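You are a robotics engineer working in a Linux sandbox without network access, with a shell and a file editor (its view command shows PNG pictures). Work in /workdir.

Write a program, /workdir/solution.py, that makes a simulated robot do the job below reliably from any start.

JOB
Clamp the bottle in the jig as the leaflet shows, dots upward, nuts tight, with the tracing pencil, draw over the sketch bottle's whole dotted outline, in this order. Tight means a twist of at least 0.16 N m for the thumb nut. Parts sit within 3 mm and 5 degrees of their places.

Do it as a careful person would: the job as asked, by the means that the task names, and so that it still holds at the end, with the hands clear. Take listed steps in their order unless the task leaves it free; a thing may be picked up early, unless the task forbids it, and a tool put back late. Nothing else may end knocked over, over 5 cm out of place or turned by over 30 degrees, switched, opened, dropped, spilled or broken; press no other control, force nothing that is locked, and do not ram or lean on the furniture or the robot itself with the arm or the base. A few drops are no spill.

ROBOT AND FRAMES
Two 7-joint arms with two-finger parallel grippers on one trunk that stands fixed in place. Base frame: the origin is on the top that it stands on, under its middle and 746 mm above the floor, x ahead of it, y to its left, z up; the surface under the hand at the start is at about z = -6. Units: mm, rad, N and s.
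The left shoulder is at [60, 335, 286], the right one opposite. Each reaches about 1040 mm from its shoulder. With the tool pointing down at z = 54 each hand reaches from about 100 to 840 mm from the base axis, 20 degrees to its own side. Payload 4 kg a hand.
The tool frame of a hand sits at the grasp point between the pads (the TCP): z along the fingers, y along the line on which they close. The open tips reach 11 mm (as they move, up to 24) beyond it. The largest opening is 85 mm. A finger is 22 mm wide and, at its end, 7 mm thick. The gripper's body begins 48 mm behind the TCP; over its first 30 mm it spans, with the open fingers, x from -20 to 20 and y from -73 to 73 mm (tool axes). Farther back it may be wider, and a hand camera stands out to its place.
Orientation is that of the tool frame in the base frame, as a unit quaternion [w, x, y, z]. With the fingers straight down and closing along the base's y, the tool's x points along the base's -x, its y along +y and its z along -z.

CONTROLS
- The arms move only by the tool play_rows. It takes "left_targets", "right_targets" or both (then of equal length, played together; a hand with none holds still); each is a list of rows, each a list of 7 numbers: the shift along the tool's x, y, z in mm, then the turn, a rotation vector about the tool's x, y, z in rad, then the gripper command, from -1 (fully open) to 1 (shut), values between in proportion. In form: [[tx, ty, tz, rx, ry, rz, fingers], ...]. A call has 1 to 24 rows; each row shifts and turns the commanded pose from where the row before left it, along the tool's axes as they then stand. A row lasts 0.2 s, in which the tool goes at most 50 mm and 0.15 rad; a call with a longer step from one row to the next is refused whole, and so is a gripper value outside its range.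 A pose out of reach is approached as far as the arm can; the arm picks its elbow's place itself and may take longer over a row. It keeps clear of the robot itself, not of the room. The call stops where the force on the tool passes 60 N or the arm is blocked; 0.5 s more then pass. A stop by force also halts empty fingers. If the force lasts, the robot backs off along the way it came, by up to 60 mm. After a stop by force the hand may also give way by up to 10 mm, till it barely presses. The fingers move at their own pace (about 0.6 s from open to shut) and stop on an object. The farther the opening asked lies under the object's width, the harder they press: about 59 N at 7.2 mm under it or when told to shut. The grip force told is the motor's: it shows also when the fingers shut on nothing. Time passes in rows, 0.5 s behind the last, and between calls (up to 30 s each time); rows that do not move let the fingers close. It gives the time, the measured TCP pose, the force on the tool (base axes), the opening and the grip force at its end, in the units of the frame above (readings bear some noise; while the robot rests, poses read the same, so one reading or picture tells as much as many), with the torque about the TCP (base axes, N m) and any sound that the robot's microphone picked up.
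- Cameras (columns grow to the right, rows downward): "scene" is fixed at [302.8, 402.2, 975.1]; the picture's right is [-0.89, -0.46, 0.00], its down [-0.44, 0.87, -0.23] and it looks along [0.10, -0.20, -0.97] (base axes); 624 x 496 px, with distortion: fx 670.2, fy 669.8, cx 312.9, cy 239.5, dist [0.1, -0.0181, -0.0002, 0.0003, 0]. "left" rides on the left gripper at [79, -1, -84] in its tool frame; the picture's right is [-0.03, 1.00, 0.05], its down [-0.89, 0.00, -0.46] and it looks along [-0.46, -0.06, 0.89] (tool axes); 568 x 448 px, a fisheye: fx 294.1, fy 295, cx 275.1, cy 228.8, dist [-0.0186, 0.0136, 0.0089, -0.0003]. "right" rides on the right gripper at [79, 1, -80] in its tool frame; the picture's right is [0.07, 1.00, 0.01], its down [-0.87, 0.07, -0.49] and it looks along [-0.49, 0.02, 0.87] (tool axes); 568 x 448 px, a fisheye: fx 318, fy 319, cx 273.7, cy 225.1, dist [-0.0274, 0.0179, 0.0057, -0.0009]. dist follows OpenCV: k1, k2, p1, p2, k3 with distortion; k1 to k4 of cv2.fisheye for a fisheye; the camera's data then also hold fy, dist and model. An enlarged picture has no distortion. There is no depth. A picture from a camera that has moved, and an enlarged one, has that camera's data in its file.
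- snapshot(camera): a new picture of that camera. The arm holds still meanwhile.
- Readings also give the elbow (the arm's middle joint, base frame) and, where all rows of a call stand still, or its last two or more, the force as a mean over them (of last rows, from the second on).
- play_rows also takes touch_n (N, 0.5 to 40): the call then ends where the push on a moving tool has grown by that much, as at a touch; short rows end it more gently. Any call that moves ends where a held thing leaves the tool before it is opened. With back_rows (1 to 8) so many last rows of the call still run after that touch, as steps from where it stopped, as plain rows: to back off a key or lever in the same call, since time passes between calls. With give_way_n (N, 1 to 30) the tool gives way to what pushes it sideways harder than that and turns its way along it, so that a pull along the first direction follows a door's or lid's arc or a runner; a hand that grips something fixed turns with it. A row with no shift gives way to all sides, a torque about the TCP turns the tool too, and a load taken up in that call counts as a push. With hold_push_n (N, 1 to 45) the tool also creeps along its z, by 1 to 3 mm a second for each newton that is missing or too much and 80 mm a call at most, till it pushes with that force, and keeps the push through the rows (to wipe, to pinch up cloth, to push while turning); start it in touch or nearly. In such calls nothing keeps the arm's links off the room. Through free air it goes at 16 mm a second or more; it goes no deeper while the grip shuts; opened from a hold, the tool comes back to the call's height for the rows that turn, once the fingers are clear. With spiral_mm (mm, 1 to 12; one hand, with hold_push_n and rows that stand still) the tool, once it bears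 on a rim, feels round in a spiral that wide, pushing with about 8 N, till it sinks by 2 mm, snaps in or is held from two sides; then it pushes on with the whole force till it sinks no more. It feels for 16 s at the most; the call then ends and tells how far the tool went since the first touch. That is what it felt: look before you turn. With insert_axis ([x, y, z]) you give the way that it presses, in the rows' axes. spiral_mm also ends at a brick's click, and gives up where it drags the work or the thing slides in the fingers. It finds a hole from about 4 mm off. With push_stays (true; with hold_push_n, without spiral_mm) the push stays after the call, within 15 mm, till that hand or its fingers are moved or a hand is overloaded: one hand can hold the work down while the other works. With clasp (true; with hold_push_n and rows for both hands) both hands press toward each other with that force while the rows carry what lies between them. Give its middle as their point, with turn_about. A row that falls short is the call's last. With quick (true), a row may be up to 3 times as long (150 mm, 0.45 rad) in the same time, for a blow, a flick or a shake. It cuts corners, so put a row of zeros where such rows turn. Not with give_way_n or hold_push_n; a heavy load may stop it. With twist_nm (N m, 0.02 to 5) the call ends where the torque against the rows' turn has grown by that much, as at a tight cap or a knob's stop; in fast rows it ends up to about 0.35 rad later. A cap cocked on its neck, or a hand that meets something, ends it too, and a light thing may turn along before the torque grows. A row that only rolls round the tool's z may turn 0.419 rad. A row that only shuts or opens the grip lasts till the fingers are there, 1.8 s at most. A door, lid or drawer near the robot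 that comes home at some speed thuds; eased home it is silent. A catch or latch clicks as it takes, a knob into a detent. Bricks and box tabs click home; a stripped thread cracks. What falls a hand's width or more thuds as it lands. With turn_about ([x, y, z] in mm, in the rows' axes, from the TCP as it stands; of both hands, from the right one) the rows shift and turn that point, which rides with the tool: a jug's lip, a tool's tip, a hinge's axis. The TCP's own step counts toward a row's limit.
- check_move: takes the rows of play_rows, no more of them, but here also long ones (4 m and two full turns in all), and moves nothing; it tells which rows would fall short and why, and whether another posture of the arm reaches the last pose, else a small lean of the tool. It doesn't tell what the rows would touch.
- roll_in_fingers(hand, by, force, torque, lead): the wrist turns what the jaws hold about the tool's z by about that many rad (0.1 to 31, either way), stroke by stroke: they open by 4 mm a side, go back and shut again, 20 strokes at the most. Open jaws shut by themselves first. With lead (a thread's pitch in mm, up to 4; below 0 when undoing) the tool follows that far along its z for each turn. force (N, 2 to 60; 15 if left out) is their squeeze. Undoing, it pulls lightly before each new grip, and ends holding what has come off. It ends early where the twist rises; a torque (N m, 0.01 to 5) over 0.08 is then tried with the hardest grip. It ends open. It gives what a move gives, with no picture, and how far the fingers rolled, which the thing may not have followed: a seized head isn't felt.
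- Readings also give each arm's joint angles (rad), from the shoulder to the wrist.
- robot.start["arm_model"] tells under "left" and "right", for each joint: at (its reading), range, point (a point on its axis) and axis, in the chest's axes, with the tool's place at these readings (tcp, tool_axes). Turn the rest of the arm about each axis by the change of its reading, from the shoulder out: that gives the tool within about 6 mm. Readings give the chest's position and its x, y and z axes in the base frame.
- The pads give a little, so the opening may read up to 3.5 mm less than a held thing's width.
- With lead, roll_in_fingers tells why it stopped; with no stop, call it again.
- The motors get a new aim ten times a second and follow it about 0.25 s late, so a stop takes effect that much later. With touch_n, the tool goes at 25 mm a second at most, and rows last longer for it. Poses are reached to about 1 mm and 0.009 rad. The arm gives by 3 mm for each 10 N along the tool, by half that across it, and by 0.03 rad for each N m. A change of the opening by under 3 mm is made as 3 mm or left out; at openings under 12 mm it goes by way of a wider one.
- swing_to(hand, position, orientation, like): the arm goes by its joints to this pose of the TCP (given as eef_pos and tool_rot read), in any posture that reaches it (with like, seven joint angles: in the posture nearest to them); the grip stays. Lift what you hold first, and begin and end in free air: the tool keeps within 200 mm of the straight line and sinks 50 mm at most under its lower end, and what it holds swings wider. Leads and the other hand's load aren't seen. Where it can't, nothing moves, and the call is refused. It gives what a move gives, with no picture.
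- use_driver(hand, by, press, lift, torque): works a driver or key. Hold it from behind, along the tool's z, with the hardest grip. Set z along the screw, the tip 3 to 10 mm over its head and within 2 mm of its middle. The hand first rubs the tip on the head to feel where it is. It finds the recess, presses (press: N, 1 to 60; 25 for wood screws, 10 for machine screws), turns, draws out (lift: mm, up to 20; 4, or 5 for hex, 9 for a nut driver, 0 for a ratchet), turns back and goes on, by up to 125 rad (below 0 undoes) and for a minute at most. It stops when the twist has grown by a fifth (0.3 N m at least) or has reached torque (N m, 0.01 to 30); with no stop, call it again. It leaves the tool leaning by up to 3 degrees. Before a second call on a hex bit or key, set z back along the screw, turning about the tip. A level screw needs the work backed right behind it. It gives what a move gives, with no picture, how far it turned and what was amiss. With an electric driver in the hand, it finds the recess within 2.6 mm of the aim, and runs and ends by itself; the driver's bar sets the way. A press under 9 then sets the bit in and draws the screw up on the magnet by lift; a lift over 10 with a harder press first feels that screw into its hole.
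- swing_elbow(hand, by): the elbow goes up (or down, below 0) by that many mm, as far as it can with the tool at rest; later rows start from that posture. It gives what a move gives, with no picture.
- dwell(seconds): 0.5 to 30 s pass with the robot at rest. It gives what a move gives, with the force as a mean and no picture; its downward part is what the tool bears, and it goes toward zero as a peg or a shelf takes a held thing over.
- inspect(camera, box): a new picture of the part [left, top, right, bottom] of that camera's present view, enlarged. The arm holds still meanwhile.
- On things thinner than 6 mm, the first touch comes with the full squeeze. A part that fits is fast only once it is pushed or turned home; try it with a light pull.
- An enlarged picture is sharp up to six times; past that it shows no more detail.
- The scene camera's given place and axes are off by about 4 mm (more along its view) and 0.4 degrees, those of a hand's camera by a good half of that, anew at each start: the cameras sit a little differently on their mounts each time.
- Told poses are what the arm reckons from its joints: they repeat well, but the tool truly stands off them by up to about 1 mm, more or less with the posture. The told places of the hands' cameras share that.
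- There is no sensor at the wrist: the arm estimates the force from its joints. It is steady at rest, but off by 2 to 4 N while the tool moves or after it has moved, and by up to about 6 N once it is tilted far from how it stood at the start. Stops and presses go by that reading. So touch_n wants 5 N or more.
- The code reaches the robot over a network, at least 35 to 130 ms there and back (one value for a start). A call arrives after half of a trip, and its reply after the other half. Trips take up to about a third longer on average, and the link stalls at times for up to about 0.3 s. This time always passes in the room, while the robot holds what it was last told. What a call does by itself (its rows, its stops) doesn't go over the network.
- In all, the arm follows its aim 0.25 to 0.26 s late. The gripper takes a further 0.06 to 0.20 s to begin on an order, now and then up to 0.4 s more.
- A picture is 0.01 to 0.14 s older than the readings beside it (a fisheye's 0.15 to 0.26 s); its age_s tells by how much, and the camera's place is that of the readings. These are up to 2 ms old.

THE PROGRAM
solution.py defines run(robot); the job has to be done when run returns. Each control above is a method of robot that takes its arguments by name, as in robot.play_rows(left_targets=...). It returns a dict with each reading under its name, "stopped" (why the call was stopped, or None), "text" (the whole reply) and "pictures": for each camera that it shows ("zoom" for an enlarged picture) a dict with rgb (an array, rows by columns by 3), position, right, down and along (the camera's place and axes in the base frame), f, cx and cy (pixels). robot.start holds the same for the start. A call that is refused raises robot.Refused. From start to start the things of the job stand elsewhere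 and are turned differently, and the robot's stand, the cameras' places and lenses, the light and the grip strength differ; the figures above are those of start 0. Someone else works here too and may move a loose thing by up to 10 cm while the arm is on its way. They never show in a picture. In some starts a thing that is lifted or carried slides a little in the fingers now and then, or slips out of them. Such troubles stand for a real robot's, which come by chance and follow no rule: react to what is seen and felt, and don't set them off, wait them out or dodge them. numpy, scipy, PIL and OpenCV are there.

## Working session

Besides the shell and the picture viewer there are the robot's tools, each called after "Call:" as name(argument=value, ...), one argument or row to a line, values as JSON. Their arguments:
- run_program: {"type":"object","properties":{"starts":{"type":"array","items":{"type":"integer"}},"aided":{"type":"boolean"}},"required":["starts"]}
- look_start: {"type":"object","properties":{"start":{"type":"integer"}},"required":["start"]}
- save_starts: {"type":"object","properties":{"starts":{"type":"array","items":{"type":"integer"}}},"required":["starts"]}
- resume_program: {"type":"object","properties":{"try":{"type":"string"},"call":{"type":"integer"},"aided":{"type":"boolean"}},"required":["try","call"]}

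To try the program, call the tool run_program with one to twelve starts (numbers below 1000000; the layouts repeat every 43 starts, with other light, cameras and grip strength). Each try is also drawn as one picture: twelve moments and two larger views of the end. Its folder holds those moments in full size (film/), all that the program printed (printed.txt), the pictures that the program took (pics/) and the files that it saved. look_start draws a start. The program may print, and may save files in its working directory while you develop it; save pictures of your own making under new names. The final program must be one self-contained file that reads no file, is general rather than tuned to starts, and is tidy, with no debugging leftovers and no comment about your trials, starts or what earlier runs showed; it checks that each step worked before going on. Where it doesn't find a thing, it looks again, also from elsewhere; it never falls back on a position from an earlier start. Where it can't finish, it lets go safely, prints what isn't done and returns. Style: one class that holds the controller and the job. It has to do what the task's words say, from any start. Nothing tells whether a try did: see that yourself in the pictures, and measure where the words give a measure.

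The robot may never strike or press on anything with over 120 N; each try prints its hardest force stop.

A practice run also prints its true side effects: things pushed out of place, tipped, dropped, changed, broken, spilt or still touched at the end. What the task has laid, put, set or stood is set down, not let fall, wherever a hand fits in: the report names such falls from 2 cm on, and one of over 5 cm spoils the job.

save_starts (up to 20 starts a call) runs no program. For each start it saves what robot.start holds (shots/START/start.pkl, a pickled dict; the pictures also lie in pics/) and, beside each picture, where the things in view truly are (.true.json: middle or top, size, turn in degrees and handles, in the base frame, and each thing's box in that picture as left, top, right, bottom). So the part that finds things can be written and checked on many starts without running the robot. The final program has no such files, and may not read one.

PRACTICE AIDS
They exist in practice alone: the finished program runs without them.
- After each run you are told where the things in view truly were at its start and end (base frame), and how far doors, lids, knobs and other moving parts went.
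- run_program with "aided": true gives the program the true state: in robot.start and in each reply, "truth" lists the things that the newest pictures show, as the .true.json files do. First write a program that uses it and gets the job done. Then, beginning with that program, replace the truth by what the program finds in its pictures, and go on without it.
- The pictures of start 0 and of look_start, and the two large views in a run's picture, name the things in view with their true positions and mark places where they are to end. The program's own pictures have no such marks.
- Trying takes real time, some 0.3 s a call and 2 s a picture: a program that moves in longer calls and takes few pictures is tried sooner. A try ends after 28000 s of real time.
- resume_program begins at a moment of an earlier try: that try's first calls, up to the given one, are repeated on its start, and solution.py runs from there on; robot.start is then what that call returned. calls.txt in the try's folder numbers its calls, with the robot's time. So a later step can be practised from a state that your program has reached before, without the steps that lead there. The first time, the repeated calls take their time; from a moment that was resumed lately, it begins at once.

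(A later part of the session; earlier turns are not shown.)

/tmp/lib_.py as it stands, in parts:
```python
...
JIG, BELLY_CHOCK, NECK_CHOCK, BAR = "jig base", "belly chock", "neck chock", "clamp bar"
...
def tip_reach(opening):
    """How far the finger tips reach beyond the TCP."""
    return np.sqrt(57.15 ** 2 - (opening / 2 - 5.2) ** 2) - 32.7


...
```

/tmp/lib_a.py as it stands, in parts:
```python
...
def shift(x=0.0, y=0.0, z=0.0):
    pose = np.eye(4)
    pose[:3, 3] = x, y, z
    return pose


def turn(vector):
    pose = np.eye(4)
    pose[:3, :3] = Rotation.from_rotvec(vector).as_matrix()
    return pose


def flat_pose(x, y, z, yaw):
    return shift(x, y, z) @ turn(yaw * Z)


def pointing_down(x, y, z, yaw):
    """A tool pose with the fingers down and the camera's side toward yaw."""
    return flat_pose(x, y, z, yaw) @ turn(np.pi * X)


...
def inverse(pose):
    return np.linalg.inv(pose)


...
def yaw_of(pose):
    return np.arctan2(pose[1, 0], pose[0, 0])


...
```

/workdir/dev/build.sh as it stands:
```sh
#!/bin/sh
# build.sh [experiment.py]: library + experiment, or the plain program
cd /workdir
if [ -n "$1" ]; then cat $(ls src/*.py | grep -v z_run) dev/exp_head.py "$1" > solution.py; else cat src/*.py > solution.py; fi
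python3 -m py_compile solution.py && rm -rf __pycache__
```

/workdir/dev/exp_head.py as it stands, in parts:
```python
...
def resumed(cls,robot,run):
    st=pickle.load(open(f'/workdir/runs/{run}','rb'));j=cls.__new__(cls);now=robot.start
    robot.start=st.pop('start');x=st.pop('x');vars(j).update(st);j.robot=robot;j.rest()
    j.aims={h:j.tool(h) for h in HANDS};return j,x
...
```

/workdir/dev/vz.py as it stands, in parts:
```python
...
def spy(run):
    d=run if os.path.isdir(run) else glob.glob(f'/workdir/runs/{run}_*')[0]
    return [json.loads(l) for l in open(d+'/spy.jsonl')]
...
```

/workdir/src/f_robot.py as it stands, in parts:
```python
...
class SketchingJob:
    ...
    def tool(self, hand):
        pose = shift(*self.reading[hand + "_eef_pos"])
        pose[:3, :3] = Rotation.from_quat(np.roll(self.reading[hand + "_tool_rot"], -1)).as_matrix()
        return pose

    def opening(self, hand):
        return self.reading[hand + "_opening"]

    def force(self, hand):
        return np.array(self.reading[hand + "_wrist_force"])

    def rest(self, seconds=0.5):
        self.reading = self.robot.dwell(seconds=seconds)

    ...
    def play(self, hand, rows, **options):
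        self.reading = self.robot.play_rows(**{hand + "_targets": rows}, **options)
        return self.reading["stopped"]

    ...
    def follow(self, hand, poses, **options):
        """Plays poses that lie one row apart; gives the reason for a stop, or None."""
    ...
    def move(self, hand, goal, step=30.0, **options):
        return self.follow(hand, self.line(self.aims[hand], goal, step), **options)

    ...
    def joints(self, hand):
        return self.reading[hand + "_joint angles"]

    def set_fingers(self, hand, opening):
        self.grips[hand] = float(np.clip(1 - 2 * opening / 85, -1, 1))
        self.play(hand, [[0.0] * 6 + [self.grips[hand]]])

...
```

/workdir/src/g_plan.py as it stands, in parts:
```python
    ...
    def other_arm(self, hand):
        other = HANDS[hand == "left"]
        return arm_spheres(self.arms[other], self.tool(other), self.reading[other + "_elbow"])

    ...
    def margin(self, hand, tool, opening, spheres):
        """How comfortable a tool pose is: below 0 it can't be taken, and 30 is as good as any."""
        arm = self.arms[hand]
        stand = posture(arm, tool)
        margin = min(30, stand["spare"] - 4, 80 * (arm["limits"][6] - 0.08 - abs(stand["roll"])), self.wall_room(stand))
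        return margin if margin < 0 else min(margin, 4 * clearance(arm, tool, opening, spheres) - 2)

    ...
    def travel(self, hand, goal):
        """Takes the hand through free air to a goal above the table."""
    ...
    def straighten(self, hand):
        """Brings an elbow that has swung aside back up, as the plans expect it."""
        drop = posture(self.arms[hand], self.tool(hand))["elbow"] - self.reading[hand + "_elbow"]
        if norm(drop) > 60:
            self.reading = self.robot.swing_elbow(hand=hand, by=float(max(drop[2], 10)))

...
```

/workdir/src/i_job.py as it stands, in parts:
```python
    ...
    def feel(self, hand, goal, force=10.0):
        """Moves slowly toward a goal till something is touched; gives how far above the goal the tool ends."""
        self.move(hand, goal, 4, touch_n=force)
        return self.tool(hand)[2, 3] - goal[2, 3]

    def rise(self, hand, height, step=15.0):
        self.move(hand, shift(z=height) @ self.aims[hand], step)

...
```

```bash
cd /workdir && python3 dev/show.py 020 -n
```

```text
2 # [-64.64  33.21  88.14]
2 # ['time: 440.1', 'fingers rolled: 16.057', 'strokes: 6']
3 # [('jig', [373.0, -271.0, 48.0], -133.0), ('thu', [445.0, -249.0, 90.0], 164.0)]
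4 # [-65.41  30.38  86.72]
4 # ['time: 512.9', 'fingers rolled: 10.629', 'strokes: 8']
5 # [('jig', [463.0, -321.0, 48.0], -46.0), ('thu', [445.0, -248.0, 89.0], -124.0)]
6 # [-64.81  31.09  87.4 ]
6 # ['time: 566.0', 'fingers rolled: 5.323', 'strokes: 8', 'stopped: the twist at the wrist rose to the torque asked for']
7 # [('jig', [502.0, -301.0, 48.0], -15.0), ('thu', [449.0, -249.0, 89.0], -93.0)]
7 # [{'name': 'thumb nut', 'centre': [449.0, -249.0, 89.0], 'size': [24.0, 24.0, 14.0], 'yaw': -93.0, 'tilt': 0, 'foot_top_z': [82.0, 96.0]}, {'name': 'thumb nut', 'centre': [300.0, 138.0, 5.0], 'size': [24.0, 24.0, 14.0], 'yaw': -96.0, 'tilt': 0, 'foot_top_z': [-2.0, 12.0]}]
9 # T0 [-0.17, 0.14, -0.04]
11 # 0 yaw 0.098 [0.17, 0.36, 0.09] [1.6 2.3 1. ]
13 # 1 yaw 0.022 [0.84, -0.21, -0.11] [0.5 0.1 1.3]
14 # [('jig', [497.0, -304.0, 48.0], -20.0), ('thu', [449.0, -247.0, 89.0], -98.0)]
16 # 2 yaw -0.058 [0.25, -0.25, 0.08] [ 0.8  2.2 -0.1]
18 # 3 yaw -0.142 [-0.88, 0.18, -0.07] [0.  2.4 2.6]
20 # 4 yaw -0.220 [-0.16, 0.66, -0.04] [2.2 1.  4.7]
21 # [('jig', [482.0, -315.0, 48.0], -34.0), ('thu', [448.0, -248.0, 89.0], -113.0)]
23 # 5 yaw -0.299 [-0.57, 0.62, -0.14] [0.7 1.7 2.1]
25 # 6 yaw -0.378 [0.06, 0.43, 0.12] [1.2 0.1 1.4]
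27 # 7 yaw -0.462 [-0.77, 0.62, -0.11] [0.2 2.6 1.1]
28 # [('jig', [464.0, -322.0, 48.0], -48.0), ('thu', [448.0, -249.0, 89.0], -128.0)]
30 # 8 yaw -0.540 [0.25, 0.07, -0.01] [ 2.   0.3 -1.7]
32 # 9 yaw -0.620 [-0.05, 0.37, 0.11] [ 1.6  1.3 -0.2]
34 # 10 yaw -0.694 [0.09, -0.52, -0.25] [-1.9 -0.2  0.3]
35 # [('jig', [446.0, -324.0, 48.0], -62.0), ('thu', [448.0, -249.0, 89.0], -142.0)]
37 # 11 yaw -0.780 [0.27, -0.09, 0.02] [ 1.5  0.2 -2. ]
39 # 12 yaw -0.856 [-0.43, 0.89, -0.09] [0.3 2.  2.1]
41 # 13 yaw -0.941 [0.23, -0.51, -0.11] [-0.8 -0.8  1.6]
42 # [('jig', [427.0, -322.0, 48.0], -77.0), ('thu', [448.0, -250.0, 89.0], -156.0)]
45 # T0 [0.02, -0.04, 0.02]
```

```bash
cd /workdir && cat > dev/x_nut.py <<'EOF'
def run(robot):
    robot=Spy(robot);N=robot.note;j,(h,seat)=resumed(Noted,robot,'018_start8/state.pkl')
    rel=lambda:(inverse(j.poses[JIG])@j.tool(h)@j.held[h][1])[:3,3]
    def jig():
        robot.snapshot(camera='scene');N([(t['name'][:3],t['centre'],t['yaw']) for t in robot.truth if t['name'] in('jig base','thumb nut')][:2])
    def txt():return [l for l in j.reading['text'].split('\n') if not l.startswith(('left_','right_','chest','time'))]
    sense=j.arms[h]['roll_sense'];j.grips[h]=1-2*33/85
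    def st():return f"q7 {j.joints(h)[6]:.3f} T{j.reading[h+'_torque']} F{j.force(h)} {rel()} {txt()}"
    def back(to):
        j.set_fingers(h,33);j.aims[h]=j.tool(h);a=to-sense*j.joints(h)[6];n=int(abs(a)/.4)+1
        j.play(h,[[0,0,0,0,0,a/n,j.grips[h]]]*n);j.straighten(h);j.rest();N('open',st());j.set_fingers(h,0)
    for k in range(9):
        back(-2.2)
        j.play(h,[[0,0,0,0,0,0,1]]*5,hold_push_n=15);N('push',st())
        s=j.play(h,[[0,0,0,0,0,.19,1]]*24,hold_push_n=15,twist_nm=.25);N('turn',st());jig()
        if s:break
    back(-1)
    for k in range(14):
        j.play(h,[[0,0,0,0,0,.05*(k>0),1]]+[[0,0,0,0,0,0,1]]*4,hold_push_n=15 if k<6 else 35,push_stays=True);N(k,st());jig()
    j.set_fingers(h,36);j.rest();N('T0',st());j.aims[h]=j.tool(h);j.rise(h,80)
EOF
dev/build.sh dev/x_nut.py
```

```text
(no output)
```

Call:
resume_program(
  try="018_start8",
  call=206,
  aided=true,
)

```text
start 8: the program ran to its end; ended at 463 s after 60 calls; force stops 0; side effects: the hand isn't clear of jig bar; jig nut was turned back after it was tightened; picture: runs/021_start8/film.png
truly, at the start (base frame, mm): jig base middle [379.0, -269.0, 48.0], turned -133.0 degrees; belly chock middle [226.0, -205.0, 13.0], turned -78.0 degrees; neck chock middle [392.0, -477.0, 18.0], turned -49.0 degrees; sketch bottle middle [504.0, -538.0, 36.0], turned -22.0 degrees; clamp bar middle [168.0, -77.0, 10.0], turned 95.0 degrees; thumb nut middle [260.0, -106.0, 5.0], turned -91.0 degrees; thumb nut middle [300.0, 138.0, 5.0], turned -96.0 degrees; tracing pencil middle [507.0, -354.0, 66.0], turned -38.0 degrees; bottle rest middle [507.0, -529.0, 15.0], turned -112.0 degrees; pencil block middle [507.0, -354.0, 21.0], turned -62.0 degrees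; sketching leaflet middle [575.0, -5.0, 137.0], turned -43.0 degrees
truly, at the end (base frame, mm): jig base middle [389.0, -351.0, 48.0], turned -126.0 degrees; belly chock middle [363.0, -386.0, 33.0], turned -126.0 degrees; neck chock middle [428.0, -298.0, 38.0], turned -126.0 degrees; sketch bottle middle [389.0, -351.0, 57.0], turned -36.0 degrees; clamp bar middle [428.0, -298.0, 70.0], turned -126.0 degrees; thumb nut middle [458.0, -320.0, 91.0], turned 153.0 degrees; thumb nut middle [300.0, 138.0, 5.0], turned -96.0 degrees; tracing pencil middle [507.0, -354.0, 66.0], turned -38.0 degrees; pencil block middle [507.0, -354.0, 21.0], turned -62.0 degrees; sketching leaflet middle [575.0, -5.0, 137.0], turned -43.0 degrees; bottle rest middle [507.0, -529.0, 15.0], turned -112.0 degrees
```

```bash
cd /workdir && python3 dev/show.py 021 -n
```

```text
5 # open q7 1.346 T[-0.1, 0.12, -0.03] F[0.5 0.6 0.8] [-62.21  36.87  90.13] []
7 # push q7 1.344 T[0.03, 0.32, 0.03] F[-1.9 -1.3 14.7] [-62.42  37.16  90.33] ["right joints allow a turn about the tool's z of: [5.585, -2.618]"]
8 # turn q7 -2.323 T[-0.04, 0.13, 0.04] F[-1.9  0.7 13.8] [-64.69  38.05  89.03] ["right joints allow a turn about the tool's z of: [1.047, -6.283]"]
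9 # [('jig', [378.0, -273.0, 48.0], -134.0), ('thu', [450.0, -252.0, 91.0], 103.0)]
13 # open q7 1.358 T[0.04, 0.03, -0.13] F[ 0.7 -0.2  0.7] [-62.52  37.44  83.33] []
15 # push q7 1.358 T[-0.08, 0.21, -0.12] F[-0.9  0.2 14.3] [-62.98  37.88  83.63] ["right joints allow a turn about the tool's z of: [5.585, -2.618]"]
16 # turn q7 -2.292 T[-0.15, 0.58, -0.07] F[ 1.4  0.4 15.2] [-63.55  38.34  82.62] ["right joints allow a turn about the tool's z of: [1.047, -6.283]"]
17 # [('jig', [377.0, -274.0, 48.0], -134.0), ('thu', [449.0, -253.0, 91.0], -159.0)]
21 # open q7 1.197 T[-0.25, -0.1, -0.09] F[ 0.7  1.6 -0.8] [-61.96  37.38  76.73] []
23 # push q7 1.175 T[-0.19, 0.03, -0.1] F[0.8 1.2 0.7] [-62.09  37.81  56.13] ["right joints allow a turn about the tool's z of: [5.585, -2.618]"]
24 # turn q7 0.091 T[-0.04, 0.12, -0.05] F[ 1.4  0.9 -0.3] [-63.87  38.01  21.71] ["right joints allow a turn about the tool's z of: [4.014, -4.189]", 'stopped in row 9 (right hand): the torque grew by the amount asked; the commanded pose is now the measured one']
25 # [('jig', [391.0, -352.0, 48.0], -124.0), ('thu', [458.0, -319.0, 91.0], 155.0)]
28 # open q7 0.710 T[-0.17, 0.04, -0.1] F[1.  1.  0.5] [-63.98  38.69  21.62] []
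30 # 0 q7 0.703 T[-0.23, 0.19, -0.07] F[-0.7  1.6 15.2] [-64.36  39.12  17.82] ["right joints allow a turn about the tool's z of: [5.061, -3.142]"]
31 # [('jig', [391.0, -356.0, 48.0], -125.0), ('thu', [458.0, -324.0, 90.0], 154.0)]
32 # 1 q7 0.677 T[-0.18, 0.25, 0.05] F[ 0.   0.4 14.5] [-64.26  39.53  17.82] ["right joints allow a turn about the tool's z of: [4.887, -3.316]"]
33 # [('jig', [391.0, -356.0, 48.0], -125.0), ('thu', [458.0, -324.0, 90.0], 154.0)]
34 # 2 q7 0.641 T[-0.44, 0.34, 0.01] F[-0.3  0.2 15.9] [-64.57  39.86  18.02] ["right joints allow a turn about the tool's z of: [4.887, -3.316]"]
35 # [('jig', [391.0, -356.0, 48.0], -125.0), ('thu', [458.0, -324.0, 90.0], 154.0)]
36 # 3 q7 0.602 T[-0.17, 0.28, 0.02] F[-0.2 -2.  14.3] [-64.51  40.26  18.03] ["right joints allow a turn about the tool's z of: [4.887, -3.316]"]
37 # [('jig', [391.0, -356.0, 48.0], -125.0), ('thu', [458.0, -324.0, 90.0], 154.0)]
38 # 4 q7 0.565 T[-0.27, 0.22, 0.0] F[ 1.2 -0.5 13.9] [-64.72  40.41  18.12] ["right joints allow a turn about the tool's z of: [4.887, -3.491]"]
39 # [('jig', [391.0, -356.0, 48.0], -125.0), ('thu', [458.0, -324.0, 90.0], 154.0)]
40 # 5 q7 0.532 T[-0.13, 0.33, -0.01] F[ 1.6 -0.8 15.8] [-64.71  40.49  18.13] ["right joints allow a turn about the tool's z of: [4.712, -3.491]"]
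41 # [('jig', [391.0, -356.0, 48.0], -125.0), ('thu', [458.0, -323.0, 90.0], 154.0)]
42 # 6 q7 0.504 T[-0.33, 0.25, 0.0] F[-4.2 -1.5 35.3] [-65.57  41.36  18.02] ["right joints allow a turn about the tool's z of: [4.712, -3.491]"]
43 # [('jig', [391.0, -354.0, 48.0], -125.0), ('thu', [459.0, -323.0, 90.0], 154.0)]
44 # 7 q7 0.469 T[-0.21, 0.28, 0.0] F[-1.6 -1.3 34.6] [-66.63  42.23  18.12] ["right joints allow a turn about the tool's z of: [4.712, -3.665]"]
45 # [('jig', [391.0, -353.0, 48.0], -126.0), ('thu', [459.0, -322.0, 90.0], 153.0)]
46 # 8 q7 0.431 T[-0.35, 0.37, 0.03] F[-1.  -2.3 34.6] [-66.53  42.62  18.12] ["right joints allow a turn about the tool's z of: [4.712, -3.665]"]
47 # [('jig', [391.0, -353.0, 48.0], -126.0), ('thu', [459.0, -322.0, 90.0], 153.0)]
48 # 9 q7 0.401 T[-0.47, 0.31, 0.03] F[-0.4 -2.1 33.6] [-66.75  42.66  18.02] ["right joints allow a turn about the tool's z of: [4.538, -3.665]"]
49 # [('jig', [391.0, -353.0, 48.0], -126.0), ('thu', [459.0, -322.0, 90.0], 153.0)]
50 # 10 q7 0.375 T[-0.44, 0.13, 0.03] F[-2.2 -2.2 34.9] [-66.67  43.07  18.02] ["right joints allow a turn about the tool's z of: [4.538, -3.665]"]
51 # [('jig', [391.0, -353.0, 48.0], -126.0), ('thu', [459.0, -322.0, 90.0], 153.0)]
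52 # 11 q7 0.337 T[-0.35, 0.36, 0.08] F[-0.3 -2.2 35.1] [-67.48  42.69  18.01] ["right joints allow a turn about the tool's z of: [4.538, -3.84]"]
53 # [('jig', [390.0, -351.0, 48.0], -127.0), ('thu', [459.0, -321.0, 90.0], 153.0)]
54 # 12 q7 0.309 T[-0.2, 0.28, 0.02] F[-1.2 -3.  36. ] [-67.05  43.13  18.01] ["right joints allow a turn about the tool's z of: [4.363, -3.84]"]
55 # [('jig', [390.0, -351.0, 48.0], -127.0), ('thu', [459.0, -321.0, 90.0], 153.0)]
56 # 13 q7 0.274 T[-0.31, 0.38, 0.06] F[-0.4 -3.8 33.9] [-66.72  43.55  18.01] ["right joints allow a turn about the tool's z of: [4.363, -3.84]"]
57 # [('jig', [390.0, -351.0, 48.0], -127.0), ('thu', [459.0, -321.0, 90.0], 153.0)]
59 # T0 q7 0.269 T[-0.29, 0.43, 0.01] F[ 1.5 -0.1 24.3] [-67.44  41.08  12.41] []
```

```bash
cd /workdir && python3 - <<'EOF'
import sys;sys.path.insert(0,'dev')
from vz import *
for r,hi in(('021',17),('020',46)):
  for e in spy(r):
    x=e.get('r',{})
    if 'right_elbow' in x and e['n']<hi and e['call']!='dwell':print(r,e['n'],e['call'][:8],x['time'],x['right_joint angles'],x['right_elbow'],x['right_eef_pos'])
EOF
```

```text
021 0 start 366.2 [0.796, 0.565, 0.852, 2.005, -0.593, 0.808, -2.656] [225.9, -171.0, 637.9] [447.8, -252.2, 113.7]
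021 2 play_row 368.6 [0.796, 0.565, 0.85, 2.005, -0.593, 0.808, -2.656] [225.9, -171.0, 637.9] [447.8, -252.2, 113.6]
021 3 play_row 373.1 [-0.557, 0.845, -1.232, 1.957, 0.958, 1.061, 0.696] [319.0, -502.0, 569.8] [447.9, -252.6, 113.7]
021 4 swing_el 375.6 [-0.056, 0.489, -0.353, 1.974, 0.267, 0.703, 1.346] [255.0, -347.1, 657.9] [446.8, -252.0, 113.8]
021 6 play_row 377.9 [-0.058, 0.49, -0.354, 1.972, 0.267, 0.705, 1.346] [255.0, -347.1, 657.9] [446.8, -252.1, 113.7]
021 7 play_row 379.6 [-0.058, 0.49, -0.354, 1.97, 0.269, 0.705, 1.344] [256.0, -346.8, 658.0] [447.1, -252.0, 113.7]
021 8 play_row 386.9 [0.829, 0.593, 0.906, 2.0, -0.628, 0.831, -2.323] [226.9, -158.8, 632.0] [448.8, -252.1, 112.4]
021 10 play_row 388.5 [0.831, 0.593, 0.906, 2.0, -0.628, 0.831, -2.325] [226.9, -158.8, 632.0] [448.6, -252.1, 112.2]
021 11 play_row 392.8 [-0.569, 0.922, -1.302, 1.962, 1.037, 1.127, 0.59] [334.0, -517.1, 545.0] [447.3, -252.1, 106.8]
021 12 swing_el 395.6 [0.002, 0.492, -0.272, 1.979, 0.22, 0.679, 1.36] [258.1, -335.0, 657.1] [447.5, -252.0, 107.1]
021 14 play_row 397.9 [0.002, 0.494, -0.274, 1.979, 0.222, 0.677, 1.358] [258.1, -335.0, 657.1] [448.1, -252.1, 107.1]
021 15 play_row 399.5 [0.002, 0.494, -0.274, 1.979, 0.222, 0.677, 1.358] [258.1, -335.0, 657.1] [448.0, -252.1, 107.0]
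021 16 play_row 410.3 [0.86, 0.642, 0.974, 2.0, -0.7, 0.866, -2.292] [233.0, -141.0, 620.0] [448.5, -253.1, 106.0]
020 0 start 366.2 [0.796, 0.565, 0.852, 2.005, -0.593, 0.808, -2.656] [225.9, -171.0, 637.9] [447.8, -252.2, 113.7]
020 2 roll_in_ 440.1 [0.909, 0.635, 1.023, 2.016, -0.717, 0.871, -2.899] [223.0, -135.1, 620.9] [445.0, -248.4, 111.5]
020 4 roll_in_ 512.9 [0.567, 0.489, 0.483, 2.004, -0.335, 0.707, -1.337] [231.8, -228.0, 656.0] [444.6, -246.9, 110.1]
020 6 roll_in_ 566.0 [0.365, 0.464, 0.197, 1.991, -0.117, 0.681, -0.588] [239.1, -267.0, 661.1] [445.3, -247.1, 110.8]
020 8 play_row 567.8 [0.246, 0.463, 0.035, 1.99, 0.002, 0.672, -0.119] [243.1, -290.0, 662.1] [445.0, -247.5, 110.7]
020 10 play_row 570.1 [0.244, 0.461, 0.033, 1.99, 0.0, 0.672, -0.117] [243.0, -289.9, 662.0] [445.0, -247.4, 110.8]
020 12 play_row 572.1 [0.255, 0.461, 0.051, 1.99, -0.019, 0.672, -0.171] [243.0, -288.1, 662.1] [445.3, -247.0, 110.7]
020 15 play_row 574.1 [0.271, 0.459, 0.073, 1.993, -0.035, 0.668, -0.237] [242.1, -285.0, 662.9] [444.7, -247.8, 110.6]
020 17 play_row 576.1 [0.286, 0.461, 0.096, 1.993, -0.052, 0.668, -0.304] [241.0, -282.1, 662.8] [444.6, -247.5, 110.5]
020 19 play_row 578.0 [0.302, 0.463, 0.117, 1.99, -0.066, 0.674, -0.365] [242.0, -279.0, 662.1] [445.9, -247.5, 110.4]
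020 22 play_row 580.1 [0.321, 0.463, 0.14, 1.993, -0.08, 0.674, -0.433] [240.1, -275.8, 661.9] [444.8, -247.2, 110.4]
020 24 play_row 582.0 [0.337, 0.463, 0.161, 1.993, -0.096, 0.675, -0.496] [240.1, -272.9, 662.2] [445.1, -247.6, 110.3]
020 26 play_row 584.0 [0.353, 0.464, 0.183, 1.991, -0.113, 0.679, -0.564] [239.9, -270.1, 662.3] [445.1, -247.7, 110.3]
020 29 play_row 586.1 [0.37, 0.464, 0.206, 1.993, -0.127, 0.677, -0.628] [239.0, -266.9, 661.1] [445.5, -247.2, 110.3]
020 31 play_row 588.0 [0.386, 0.466, 0.227, 1.993, -0.143, 0.679, -0.691] [238.0, -264.1, 660.9] [445.6, -247.3, 110.3]
020 33 play_row 589.9 [0.4, 0.466, 0.248, 1.997, -0.159, 0.679, -0.75] [237.9, -261.1, 660.9] [444.9, -247.9, 110.3]
020 36 play_row 592.0 [0.417, 0.468, 0.271, 1.997, -0.175, 0.681, -0.819] [237.0, -258.1, 661.0] [445.1, -247.7, 110.3]
020 38 play_row 594.0 [0.433, 0.469, 0.293, 1.997, -0.19, 0.684, -0.883] [236.8, -255.2, 660.2] [445.0, -247.5, 110.3]
020 40 play_row 595.9 [0.449, 0.471, 0.316, 1.995, -0.204, 0.686, -0.949] [235.9, -250.9, 660.0] [445.6, -247.9, 110.4]
020 43 play_row 598.0 [0.466, 0.473, 0.339, 1.997, -0.222, 0.689, -1.014] [236.0, -248.0, 659.0] [444.9, -247.9, 110.2]
020 44 play_row 599.0 [0.466, 0.473, 0.339, 1.997, -0.222, 0.689, -1.014] [235.0, -248.0, 660.0] [445.2, -247.7, 110.6]
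```

```bash
cd /workdir
cat > dev/x_nut.py <<'EOF'
def run(robot):
    robot=Spy(robot);N=robot.note;j,(h,seat)=resumed(Noted,robot,'018_start8/state.pkl')
    rel=lambda:(inverse(j.poses[JIG])@j.tool(h)@j.held[h][1])[:3,3]
    def jig():
        robot.snapshot(camera='scene');N([(t['name'][:3],t['centre'],t['yaw']) for t in robot.truth if t['name'] in('jig base','thumb nut')][:2])
    def st():return f"yaw {yaw_of(j.tool(h)):.3f} q7 {j.joints(h)[6]:.2f} T{j.reading[h+'_torque']} F{j.force(h)} {rel()} {j.reading['stopped'] or ''}"
    j.grips[h]=1-2*33/85
    def roll(a,step,**kw):
        n=int(abs(a)/step)+1;return j.follow(h,[j.aims[h]@turn(a*k/n*Z) for k in range(1,n+1)],**kw)
    j.move(h,shift(z=-5)@j.aims[h]);roll(-3.3,.4);j.straighten(h);mid=j.aims[h];roll(1.2,.4)
    for k in range(14):
        j.set_fingers(h,33);roll(-2.4,.4);j.move(h,mid@turn(-1.2*Z));j.set_fingers(h,0)
        j.move(h,shift(z=-5)@j.aims[h],2)
        s=roll(2.4,.11,twist_nm=.25);N('turn',st())
        if s or k%3==0:jig()
        if s:break
        j.move(h,shift(z=5)@j.aims[h],3)
    j.rest();N('after',st())
    j.set_fingers(h,33);j.move(h,mid);j.rest();N('open',st());jig();j.set_fingers(h,0);j.move(h,shift(z=-6)@j.aims[h],2)
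    for k in range(22):
        if k==10:j.move(h,shift(z=-8)@j.aims[h],2)
        j.rest();N(k,st(),j.reading.get('sound'))
        if k%2==0:jig()
        roll(.04,.05)
    j.move(h,shift(z=14)@j.aims[h]);j.set_fingers(h,36);j.rest();N('T0',st());j.aims[h]=j.tool(h);j.rise(h,80)
EOF
dev/build.sh dev/x_nut.py
```

```text
(no output)
```

Call:
resume_program(
  try="018_start8",
  call=206,
  aided=true,
)

```text
start 8: the program ran to its end; ended at 557 s after 138 calls; force stops 0; side effects: none; picture: runs/022_start8/film.png
truly, at the start (base frame, mm): jig base middle [379.0, -269.0, 48.0], turned -133.0 degrees; belly chock middle [226.0, -205.0, 13.0], turned -78.0 degrees; neck chock middle [392.0, -477.0, 18.0], turned -49.0 degrees; sketch bottle middle [504.0, -538.0, 36.0], turned -22.0 degrees; clamp bar middle [168.0, -77.0, 10.0], turned 95.0 degrees; thumb nut middle [260.0, -106.0, 5.0], turned -91.0 degrees; thumb nut middle [300.0, 138.0, 5.0], turned -96.0 degrees; tracing pencil middle [507.0, -354.0, 66.0], turned -38.0 degrees; bottle rest middle [507.0, -529.0, 15.0], turned -112.0 degrees; pencil block middle [507.0, -354.0, 21.0], turned -62.0 degrees; sketching leaflet middle [575.0, -5.0, 137.0], turned -43.0 degrees
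truly, at the end (base frame, mm): jig base middle [376.0, -275.0, 48.0], turned -134.0 degrees; belly chock middle [346.0, -307.0, 33.0], turned -134.0 degrees; neck chock middle [421.0, -228.0, 38.0], turned -134.0 degrees; sketch bottle middle [376.0, -275.0, 57.0], turned -44.0 degrees; clamp bar middle [421.0, -228.0, 70.0], turned -134.0 degrees; thumb nut middle [448.0, -253.0, 89.0], turned -123.0 degrees; thumb nut middle [300.0, 138.0, 5.0], turned -96.0 degrees; tracing pencil middle [507.0, -354.0, 66.0], turned -38.0 degrees; pencil block middle [507.0, -354.0, 21.0], turned -62.0 degrees; sketching leaflet middle [575.0, -5.0, 137.0], turned -43.0 degrees; bottle rest middle [507.0, -529.0, 15.0], turned -112.0 degrees
```

```bash
cd /workdir && python3 dev/show.py 022 -n; grep -o '"sound[^,]*,' runs/022*/spy.jsonl | sort | uniq -c
```

```text
11 # turn yaw -0.945 q7 -1.56 T[-0.7, 0.8, -0.06] F[ 2.8  0.9 13.1] [-62.38  36.82  84.2 ] 
12 # [('jig', [376.0, -274.0, 48.0], -134.0), ('thu', [448.0, -253.0, 92.0], -132.0)]
19 # turn yaw -0.951 q7 -1.93 T[-0.32, 0.24, -0.09] F[-0.7 -0.4 14.8] [-63.29  36.44  84.2 ] 
26 # turn yaw -0.947 q7 -2.02 T[-1.01, 0.68, -0.07] F[ 2.7  1.4 10.7] [-63.32  37.48  83.4 ] 
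33 # turn yaw -0.947 q7 -2.05 T[-0.49, 0.68, 0.01] F[ 2.7  1.2 10.3] [-63.05  35.55  83.11] 
34 # [('jig', [376.0, -274.0, 48.0], -133.0), ('thu', [448.0, -252.0, 91.0], 175.0)]
41 # turn yaw -0.945 q7 -2.10 T[-0.51, 0.68, -0.07] F[ 2.6  1.  11.8] [-62.86  36.93  83.4 ] 
48 # turn yaw -0.944 q7 -2.13 T[-0.58, 0.67, -0.07] F[ 0.5  0.9 12.6] [-62.3   36.66  83.61] 
55 # turn yaw -0.944 q7 -2.15 T[-0.37, 0.68, -0.16] F[ 1.4 -0.9 13.2] [-62.09  36.21  83.71] 
56 # [('jig', [375.0, -274.0, 48.0], -134.0), ('thu', [447.0, -252.0, 89.0], 122.0)]
63 # turn yaw -0.945 q7 -2.19 T[-0.58, 0.47, -0.02] F[ 0.9  2.9 11.6] [-63.14  36.77  83.6 ] 
70 # turn yaw 0.458 q7 -0.90 T[-0.12, -0.03, 0.06] F[-0.2  0.4  1.5] [-62.68  36.44  83.61] stopped in row 10 (right hand): the torque grew by the amount asked; the commanded pose is now the measured one
71 # [('jig', [377.0, -273.0, 48.0], -133.0), ('thu', [448.0, -251.0, 89.0], -72.0)]
72 # after yaw 0.458 q7 -0.90 T[-0.11, 0.0, 0.06] F[0.6 1.  1.2] [-62.68  36.44  83.61] 
75 # open yaw 0.247 q7 -1.10 T[-0.14, 0.29, -0.07] F[1.6 1.7 0.8] [-61.17  36.8   84.6 ] 
76 # [('jig', [377.0, -274.0, 48.0], -134.0), ('thu', [448.0, -252.0, 89.0], -73.0)]
79 # 0 yaw 0.247 q7 -1.10 T[-0.13, 0.33, -0.1] F[-1.6  0.8 14.7] [-61.31  36.81  84.7 ]  None
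80 # [('jig', [377.0, -274.0, 48.0], -134.0), ('thu', [448.0, -252.0, 89.0], -73.0)]
82 # 1 yaw 0.208 q7 -1.13 T[0.06, 0.23, -0.09] F[-1.9  0.  14.8] [-61.4   36.72  84.7 ]  None
84 # 2 yaw 0.166 q7 -1.17 T[0.14, 0.35, -0.04] F[-1.8 -1.1 15.3] [-61.55  36.78  84.7 ]  None
85 # [('jig', [377.0, -274.0, 48.0], -134.0), ('thu', [449.0, -252.0, 89.0], -77.0)]
87 # 3 yaw 0.130 q7 -1.21 T[0.08, 0.43, -0.04] F[-1.2 -1.  15.2] [-61.99  36.64  84.7 ]  None
89 # 4 yaw 0.090 q7 -1.25 T[0.0, 0.3, -0.06] F[-2.  -0.3 14.8] [-62.21  36.7   84.6 ]  None
90 # [('jig', [377.0, -274.0, 48.0], -134.0), ('thu', [449.0, -252.0, 89.0], -82.0)]
92 # 5 yaw 0.046 q7 -1.29 T[0.01, 0.29, -0.1] F[-0.1  0.  13.9] [-62.51  36.62  84.6 ]  None
94 # 6 yaw 0.010 q7 -1.32 T[-0.11, 0.03, -0.13] F[-0.7  0.1 12.4] [-62.51  36.67  84.6 ]  None
95 # [('jig', [378.0, -273.0, 48.0], -134.0), ('thu', [449.0, -252.0, 89.0], -86.0)]
97 # 7 yaw -0.032 q7 -1.36 T[-0.31, 0.23, -0.07] F[ 0.6  1.4 14.7] [-62.64  36.63  84.6 ]  None
99 # 8 yaw -0.070 q7 -1.40 T[-0.32, 0.05, -0.03] F[-0.7  0.5 14.2] [-62.65  36.61  84.6 ]  None
100 # [('jig', [378.0, -273.0, 48.0], -134.0), ('thu', [449.0, -252.0, 89.0], -91.0)]
102 # 9 yaw -0.110 q7 -1.44 T[-0.43, 0.13, -0.02] F[ 0.7  1.5 14.1] [-62.95  36.61  84.7 ]  None
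105 # 10 yaw -0.148 q7 -1.48 T[-0.4, 0.11, 0.0] F[-3.8 -0.9 29.8] [-63.07  36.57  84.7 ]  None
106 # [('jig', [378.0, -273.0, 48.0], -134.0), ('thu', [449.0, -252.0, 89.0], -95.0)]
108 # 11 yaw -0.190 q7 -1.51 T[-0.23, 0.08, -0.03] F[-3.9 -1.7 31.4] [-63.84  36.94  84.8 ]  None
110 # 12 yaw -0.229 q7 -1.55 T[-0.35, 0.09, 0.04] F[-3.7  1.6 31.6] [-64.02  37.04  84.8 ]  None
111 # [('jig', [378.0, -273.0, 48.0], -134.0), ('thu', [450.0, -252.0, 89.0], -100.0)]
113 # 13 yaw -0.269 q7 -1.59 T[-0.38, 0.32, 0.02] F[-3.   0.4 32. ] [-64.05  37.07  84.8 ]  None
115 # 14 yaw -0.313 q7 -1.63 T[-0.37, 0.26, 0.04] F[-3.3  0.7 31.8] [-64.19  36.96  84.7 ]  None
116 # [('jig', [378.0, -273.0, 48.0], -134.0), ('thu', [450.0, -252.0, 89.0], -105.0)]
118 # 15 yaw -0.354 q7 -1.67 T[-0.6, 0.38, -0.09] F[-3.2  1.1 32.1] [-64.2   36.95  84.7 ]  None
120 # 16 yaw -0.392 q7 -1.71 T[-0.6, 0.53, -0.09] F[-2.   1.2 31.1] [-64.25  36.9   84.7 ]  None
121 # [('jig', [378.0, -273.0, 48.0], -134.0), ('thu', [450.0, -252.0, 89.0], -109.0)]
123 # 17 yaw -0.436 q7 -1.74 T[-0.63, 0.33, -0.04] F[-3.3  2.1 31.1] [-64.33  36.96  84.7 ]  None
125 # 18 yaw -0.472 q7 -1.78 T[-0.54, 0.34, -0.09] F[-2.5  1.6 31.5] [-64.42  36.88  84.7 ]  None
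126 # [('jig', [379.0, -273.0, 48.0], -134.0), ('thu', [450.0, -252.0, 89.0], -114.0)]
128 # 19 yaw -0.512 q7 -1.82 T[-0.69, 0.33, -0.15] F[-2.1  2.6 31.4] [-64.43  36.93  84.7 ]  None
130 # 20 yaw -0.555 q7 -1.85 T[-0.68, 0.24, -0.17] F[-3.   1.6 31.3] [-64.5   36.66  84.8 ]  None
131 # [('jig', [379.0, -273.0, 48.0], -134.0), ('thu', [450.0, -252.0, 89.0], -119.0)]
133 # 21 yaw -0.590 q7 -1.89 T[-0.68, 0.37, -0.23] F[-2.5  0.9 31.4] [-64.56  36.72  84.8 ]  None
137 # T0 yaw -0.633 q7 -1.91 T[-0.06, 0.06, -0.15] F[0.4 0.5 0.7] [-62.37  36.05  85.71] 
```

```bash
cd /workdir && tail -7 runs/022_start8/calls.txt | cut -c1-150; cat > dev/x_nut.py <<'EOF'
def run(robot):
    robot=Spy(robot);N=robot.note;j,(h,seat)=resumed(Noted,robot,'018_start8/state.pkl')
    def jig():
        robot.snapshot(camera='scene');return [t['yaw'] for t in robot.truth if t['name'] in('jig base','thumb nut')][:2]
    def st():return f"yaw {yaw_of(j.tool(h)):.3f} T{j.reading[h+'_torque']} F{j.force(h)[2]} {j.reading['stopped'] or ''} {[l for l in j.reading['text'].split(chr(10)) if not l.startswith(('left','right','chest','time'))] or ''}"
    j.grips[h]=1
    def roll(a,step,**kw):
        n=int(abs(a)/step)+1;return j.follow(h,[j.aims[h]@turn(a*k/n*Z) for k in range(1,n+1)],**kw)
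    for k in range(46):
        j.play(h,[[0,0,0,0,0,.15 if k<7 else .05,1]]+[[0,0,0,0,0,0,1]]*2);N(k,st(),jig() if k%3==0 else '')
        if k==9:
            j.play(h,[[0,0,-11,0,0,0,1]]);j.set_fingers(h,33);j.aims[h]=j.tool(h);roll(-3.3,.4);j.straighten(h);j.set_fingers(h,0);j.move(h,shift(z=-12)@j.aims[h],2)
    j.play(h,[[0,0,-11,0,0,0,1]]);j.set_fingers(h,36);j.rest();N('T0',st());j.aims[h]=j.tool(h);j.rise(h,80)
EOF
dev/build.sh dev/x_nut.py
```

```text
338 549.7 s play_rows
339 550.9 s dwell
340 551.7 s play_rows
341 552.5 s play_rows
342 553.7 s play_rows
343 554.8 s dwell
344 556.8 s play_rows
```

Call:
resume_program(
  try="022_start8",
  call=339,
  aided=true,
)

```text
start 8: the program ran to its end; ended at 629 s after 73 calls; force stops 0; side effects: none; picture: runs/023_start8/film.png
truly, at the start (base frame, mm): jig base middle [379.0, -269.0, 48.0], turned -133.0 degrees; belly chock middle [226.0, -205.0, 13.0], turned -78.0 degrees; neck chock middle [392.0, -477.0, 18.0], turned -49.0 degrees; sketch bottle middle [504.0, -538.0, 36.0], turned -22.0 degrees; clamp bar middle [168.0, -77.0, 10.0], turned 95.0 degrees; thumb nut middle [260.0, -106.0, 5.0], turned -91.0 degrees; thumb nut middle [300.0, 138.0, 5.0], turned -96.0 degrees; tracing pencil middle [507.0, -354.0, 66.0], turned -38.0 degrees; bottle rest middle [507.0, -529.0, 15.0], turned -112.0 degrees; pencil block middle [507.0, -354.0, 21.0], turned -62.0 degrees; sketching leaflet middle [575.0, -5.0, 137.0], turned -43.0 degrees
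truly, at the end (base frame, mm): jig base middle [431.0, -178.0, 48.0], turned 132.0 degrees; belly chock middle [402.0, -146.0, 33.0], turned 133.0 degrees; neck chock middle [475.0, -226.0, 38.0], turned 132.0 degrees; sketch bottle middle [431.0, -178.0, 57.0], turned -138.0 degrees; clamp bar middle [475.0, -227.0, 70.0], turned 132.0 degrees; thumb nut middle [448.0, -251.0, 89.0], turned 68.0 degrees; thumb nut middle [300.0, 138.0, 5.0], turned -96.0 degrees; tracing pencil middle [507.0, -354.0, 66.0], turned -38.0 degrees; pencil block middle [507.0, -354.0, 21.0], turned -62.0 degrees; sketching leaflet middle [575.0, -5.0, 137.0], turned -43.0 degrees; bottle rest middle [507.0, -529.0, 15.0], turned -112.0 degrees
```

```bash
cd /workdir && python3 dev/show.py 023 -n
```

```text
3 # 0 yaw -0.741 T[-0.66, 0.29, -0.06] F29.0   [-134.0, -129.0]
4 # 1 yaw -0.889 T[-0.81, 0.33, -0.08] F29.0   
5 # 2 yaw -1.043 T[-0.85, 0.49, 0.02] F29.3   
7 # 3 yaw -1.191 T[-0.66, 0.6, 0.03] F28.9   [-134.0, -155.0]
8 # 4 yaw -1.340 T[-0.37, 0.6, 0.07] F28.9   
9 # 5 yaw -1.490 T[-0.42, 0.48, -0.02] F29.8   
11 # 6 yaw -1.637 T[-0.37, 0.7, -0.09] F29.6   [-134.0, 180.0]
12 # 7 yaw -1.687 T[-0.06, 0.8, -0.15] F29.8   
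13 # 8 yaw -1.738 T[0.0, 0.71, -0.13] F29.8   
15 # 9 yaw -1.786 T[-0.33, 0.75, 0.06] F31.0   [-134.0, 171.0]
22 # 10 yaw 1.458 T[-0.07, 0.44, 0.11] F24.7   
23 # 11 yaw 1.410 T[0.24, 0.05, -0.13] F24.8   
25 # 12 yaw 1.358 T[0.13, 0.58, 0.16] F25.4   [-134.0, 164.0]
26 # 13 yaw 1.315 T[0.29, 0.42, 0.1] F25.3   
27 # 14 yaw 1.264 T[0.42, 0.46, 0.19] F27.6   
29 # 15 yaw 1.216 T[0.09, 0.4, 0.01] F23.8   [-142.0, 155.0]
30 # 16 yaw 1.165 T[-0.38, 0.43, -0.02] F24.5   
31 # 17 yaw 1.113 T[-0.39, 0.66, 0.03] F25.8   
33 # 18 yaw 1.064 T[0.29, 0.48, 0.19] F25.6   [-150.0, 147.0]
34 # 19 yaw 1.015 T[0.54, 0.67, 0.21] F27.3   
35 # 20 yaw 0.968 T[0.29, 0.43, -0.05] F25.0   
37 # 21 yaw 0.911 T[0.51, 0.58, -0.06] F24.6   [-158.0, 138.0]
38 # 22 yaw 0.860 T[0.6, 0.48, -0.18] F25.7   
39 # 23 yaw 0.816 T[0.28, -0.25, -0.13] F23.4   
41 # 24 yaw 0.763 T[-0.37, -0.04, 0.18] F27.1   [-167.0, 129.0]
42 # 25 yaw 0.713 T[0.6, 0.61, 0.23] F24.0   
43 # 26 yaw 0.662 T[0.3, 0.5, -0.18] F21.6   
45 # 27 yaw 0.612 T[-0.39, 0.11, 0.18] F24.8   [-175.0, 121.0]
46 # 28 yaw 0.564 T[-0.62, 0.11, -0.35] F23.5   
47 # 29 yaw 0.507 T[1.03, 0.55, 0.23] F26.8   
49 # 30 yaw 0.460 T[-0.72, -0.04, -0.43] F22.6   [176.0, 112.0]
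50 # 31 yaw 0.411 T[-0.81, -0.1, -0.25] F22.3   
51 # 32 yaw 0.362 T[1.01, 0.61, 0.3] F25.7   
53 # 33 yaw 0.311 T[0.76, 0.4, 0.23] F24.3   [167.0, 103.0]
54 # 34 yaw 0.263 T[0.45, 0.62, -0.17] F22.0   
55 # 35 yaw 0.208 T[0.58, 0.61, -0.18] F26.6   
57 # 36 yaw 0.164 T[-0.71, 0.11, -0.24] F23.2   [159.0, 95.0]
58 # 37 yaw 0.114 T[-0.59, -0.09, 0.24] F24.0   
59 # 38 yaw 0.064 T[-0.48, -0.03, -0.38] F21.2   
61 # 39 yaw 0.010 T[0.9, 0.07, 0.36] F25.0   [150.0, 86.0]
62 # 40 yaw -0.032 T[-0.54, 0.02, 0.15] F25.1   
63 # 41 yaw -0.088 T[1.0, 0.06, 0.32] F23.5   
65 # 42 yaw -0.136 T[-0.79, 0.11, 0.11] F25.9   [141.0, 77.0]
66 # 43 yaw -0.182 T[0.18, 0.43, 0.19] F24.7   
67 # 44 yaw -0.237 T[0.7, 0.1, -0.27] F24.4   
69 # 45 yaw -0.291 T[-0.04, 0.17, 0.21] F24.6   [132.0, 69.0]
72 # T0 yaw -0.291 T[0.17, 0.05, 0.01] F3.0  
```

```bash
cd /workdir
cat > dev/x_nut.py <<'EOF'
def run(robot):
    robot=Spy(robot);N=robot.note;j,(h,seat)=resumed(Noted,robot,'018_start8/state.pkl')
    def jig():
        robot.snapshot(camera=h);return [t['yaw'] for t in robot.truth if t['name'] in('jig base','thumb nut')][:2]
    def st():return f"yaw {yaw_of(j.tool(h)):.3f} T{j.reading[h+'_torque']} F{j.force(h)@J[:3,:3]} | Tz{j.reading['left_torque'][2]} F{j.force('left')@J[:3,:3]} {j.reading['stopped'] or ''} {[l for l in j.reading['text'].split(chr(10)) if not l.startswith(('left','right','chest','time'))] or ''}"
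    j.grips[h]=1
    def roll(a,step,**kw):
        n=int(abs(a)/step)+1;return j.follow(h,[j.aims[h]@turn(a*k/n*Z) for k in range(1,n+1)],**kw)
    j.play(h,[[0,0,-11,0,0,0,1]]);j.set_fingers(h,33);j.aims[h]=j.tool(h);roll(-2,.4);j.held={}
    J=j.poses[JIG]=flat_pose(379,-273,j.table,np.radians(-134))
    o='left';j.set_fingers(o,64)
    G=[J@shift(97,0,38)@turn(.45*Y)@pointing_down(0,0,tip_reach(40),a) for a in(0,np.pi)]
    m=[j.margin(o,g,64,j.other_arm(o)) for g in G];N(m);g=G[int(np.argmax(m))]
    j.travel(o,g@shift(z=-70));j.feel(o,g);j.set_fingers(o,0);j.rest();N(j.opening(o),st(),jig())
    j.set_fingers(h,0);j.rest();N('shut',st());roll(.9,.1);j.set_fingers(h,33);j.rest();N('open',st());j.set_fingers(h,0)
    for k in range(40):
        j.play(h,[[0,0,0,0,0,.04,1]]);j.rest(.6);N(k,st(),jig() if k%2==0 else '')
        if abs(j.reading[h+'_torque'][2])>1.3:break
    j.set_fingers(h,36);j.rest();N('T0',st());j.aims[h]=j.tool(h);j.rise(h,80)
EOF
dev/build.sh dev/x_nut.py
```

```text
(no output)
```

Call:
resume_program(
  try="022_start8",
  call=339,
  aided=true,
)

```text
start 8: the program crashed; ended at 558 s after 5 calls; force stops 0; side effects: the hand isn't clear of jig bar; picture: runs/024_start8/film.png
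truly, at the start (base frame, mm): jig base middle [379.0, -269.0, 48.0], turned -133.0 degrees; belly chock middle [226.0, -205.0, 13.0], turned -78.0 degrees; neck chock middle [392.0, -477.0, 18.0], turned -49.0 degrees; sketch bottle middle [504.0, -538.0, 36.0], turned -22.0 degrees; clamp bar middle [168.0, -77.0, 10.0], turned 95.0 degrees; thumb nut middle [260.0, -106.0, 5.0], turned -91.0 degrees; thumb nut middle [300.0, 138.0, 5.0], turned -96.0 degrees; tracing pencil middle [507.0, -354.0, 66.0], turned -38.0 degrees; bottle rest middle [507.0, -529.0, 15.0], turned -112.0 degrees; pencil block middle [507.0, -354.0, 21.0], turned -62.0 degrees; sketching leaflet middle [575.0, -5.0, 137.0], turned -43.0 degrees
truly, at the end (base frame, mm): jig base middle [378.0, -274.0, 48.0], turned -134.0 degrees; belly chock middle [347.0, -306.0, 33.0], turned -134.0 degrees; neck chock middle [422.0, -227.0, 38.0], turned -134.0 degrees; sketch bottle middle [377.0, -274.0, 57.0], turned -44.0 degrees; clamp bar middle [423.0, -227.0, 70.0], turned -134.0 degrees; thumb nut middle [449.0, -253.0, 89.0], turned -120.0 degrees; thumb nut middle [300.0, 138.0, 5.0], turned -96.0 degrees; tracing pencil middle [507.0, -354.0, 66.0], turned -38.0 degrees; pencil block middle [507.0, -354.0, 21.0], turned -62.0 degrees; sketching leaflet middle [575.0, -5.0, 137.0], turned -43.0 degrees; bottle rest middle [507.0, -529.0, 15.0], turned -112.0 degrees
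Traceback (most recent call last):
  File "solution.py", line 1105, in run
    j.travel(o,g@shift(z=-70));j.feel(o,g);j.set_fingers(o,0);j.rest();N(j.opening(o),st(),jig())
    ~~~~~~~~^^^^^^^^^^^^^^^^^^
  File "solution.py", line 776, in travel
    raise Trouble(f"there is no clear way for the {hand} hand")
<run_path>.Trouble: there is no clear way for the left hand
```

```bash
cd /workdir && python3 dev/show.py 024 -n
```

```text
5 # [np.float64(-61.56324541594404), np.float64(-61.56324541594404)]
```

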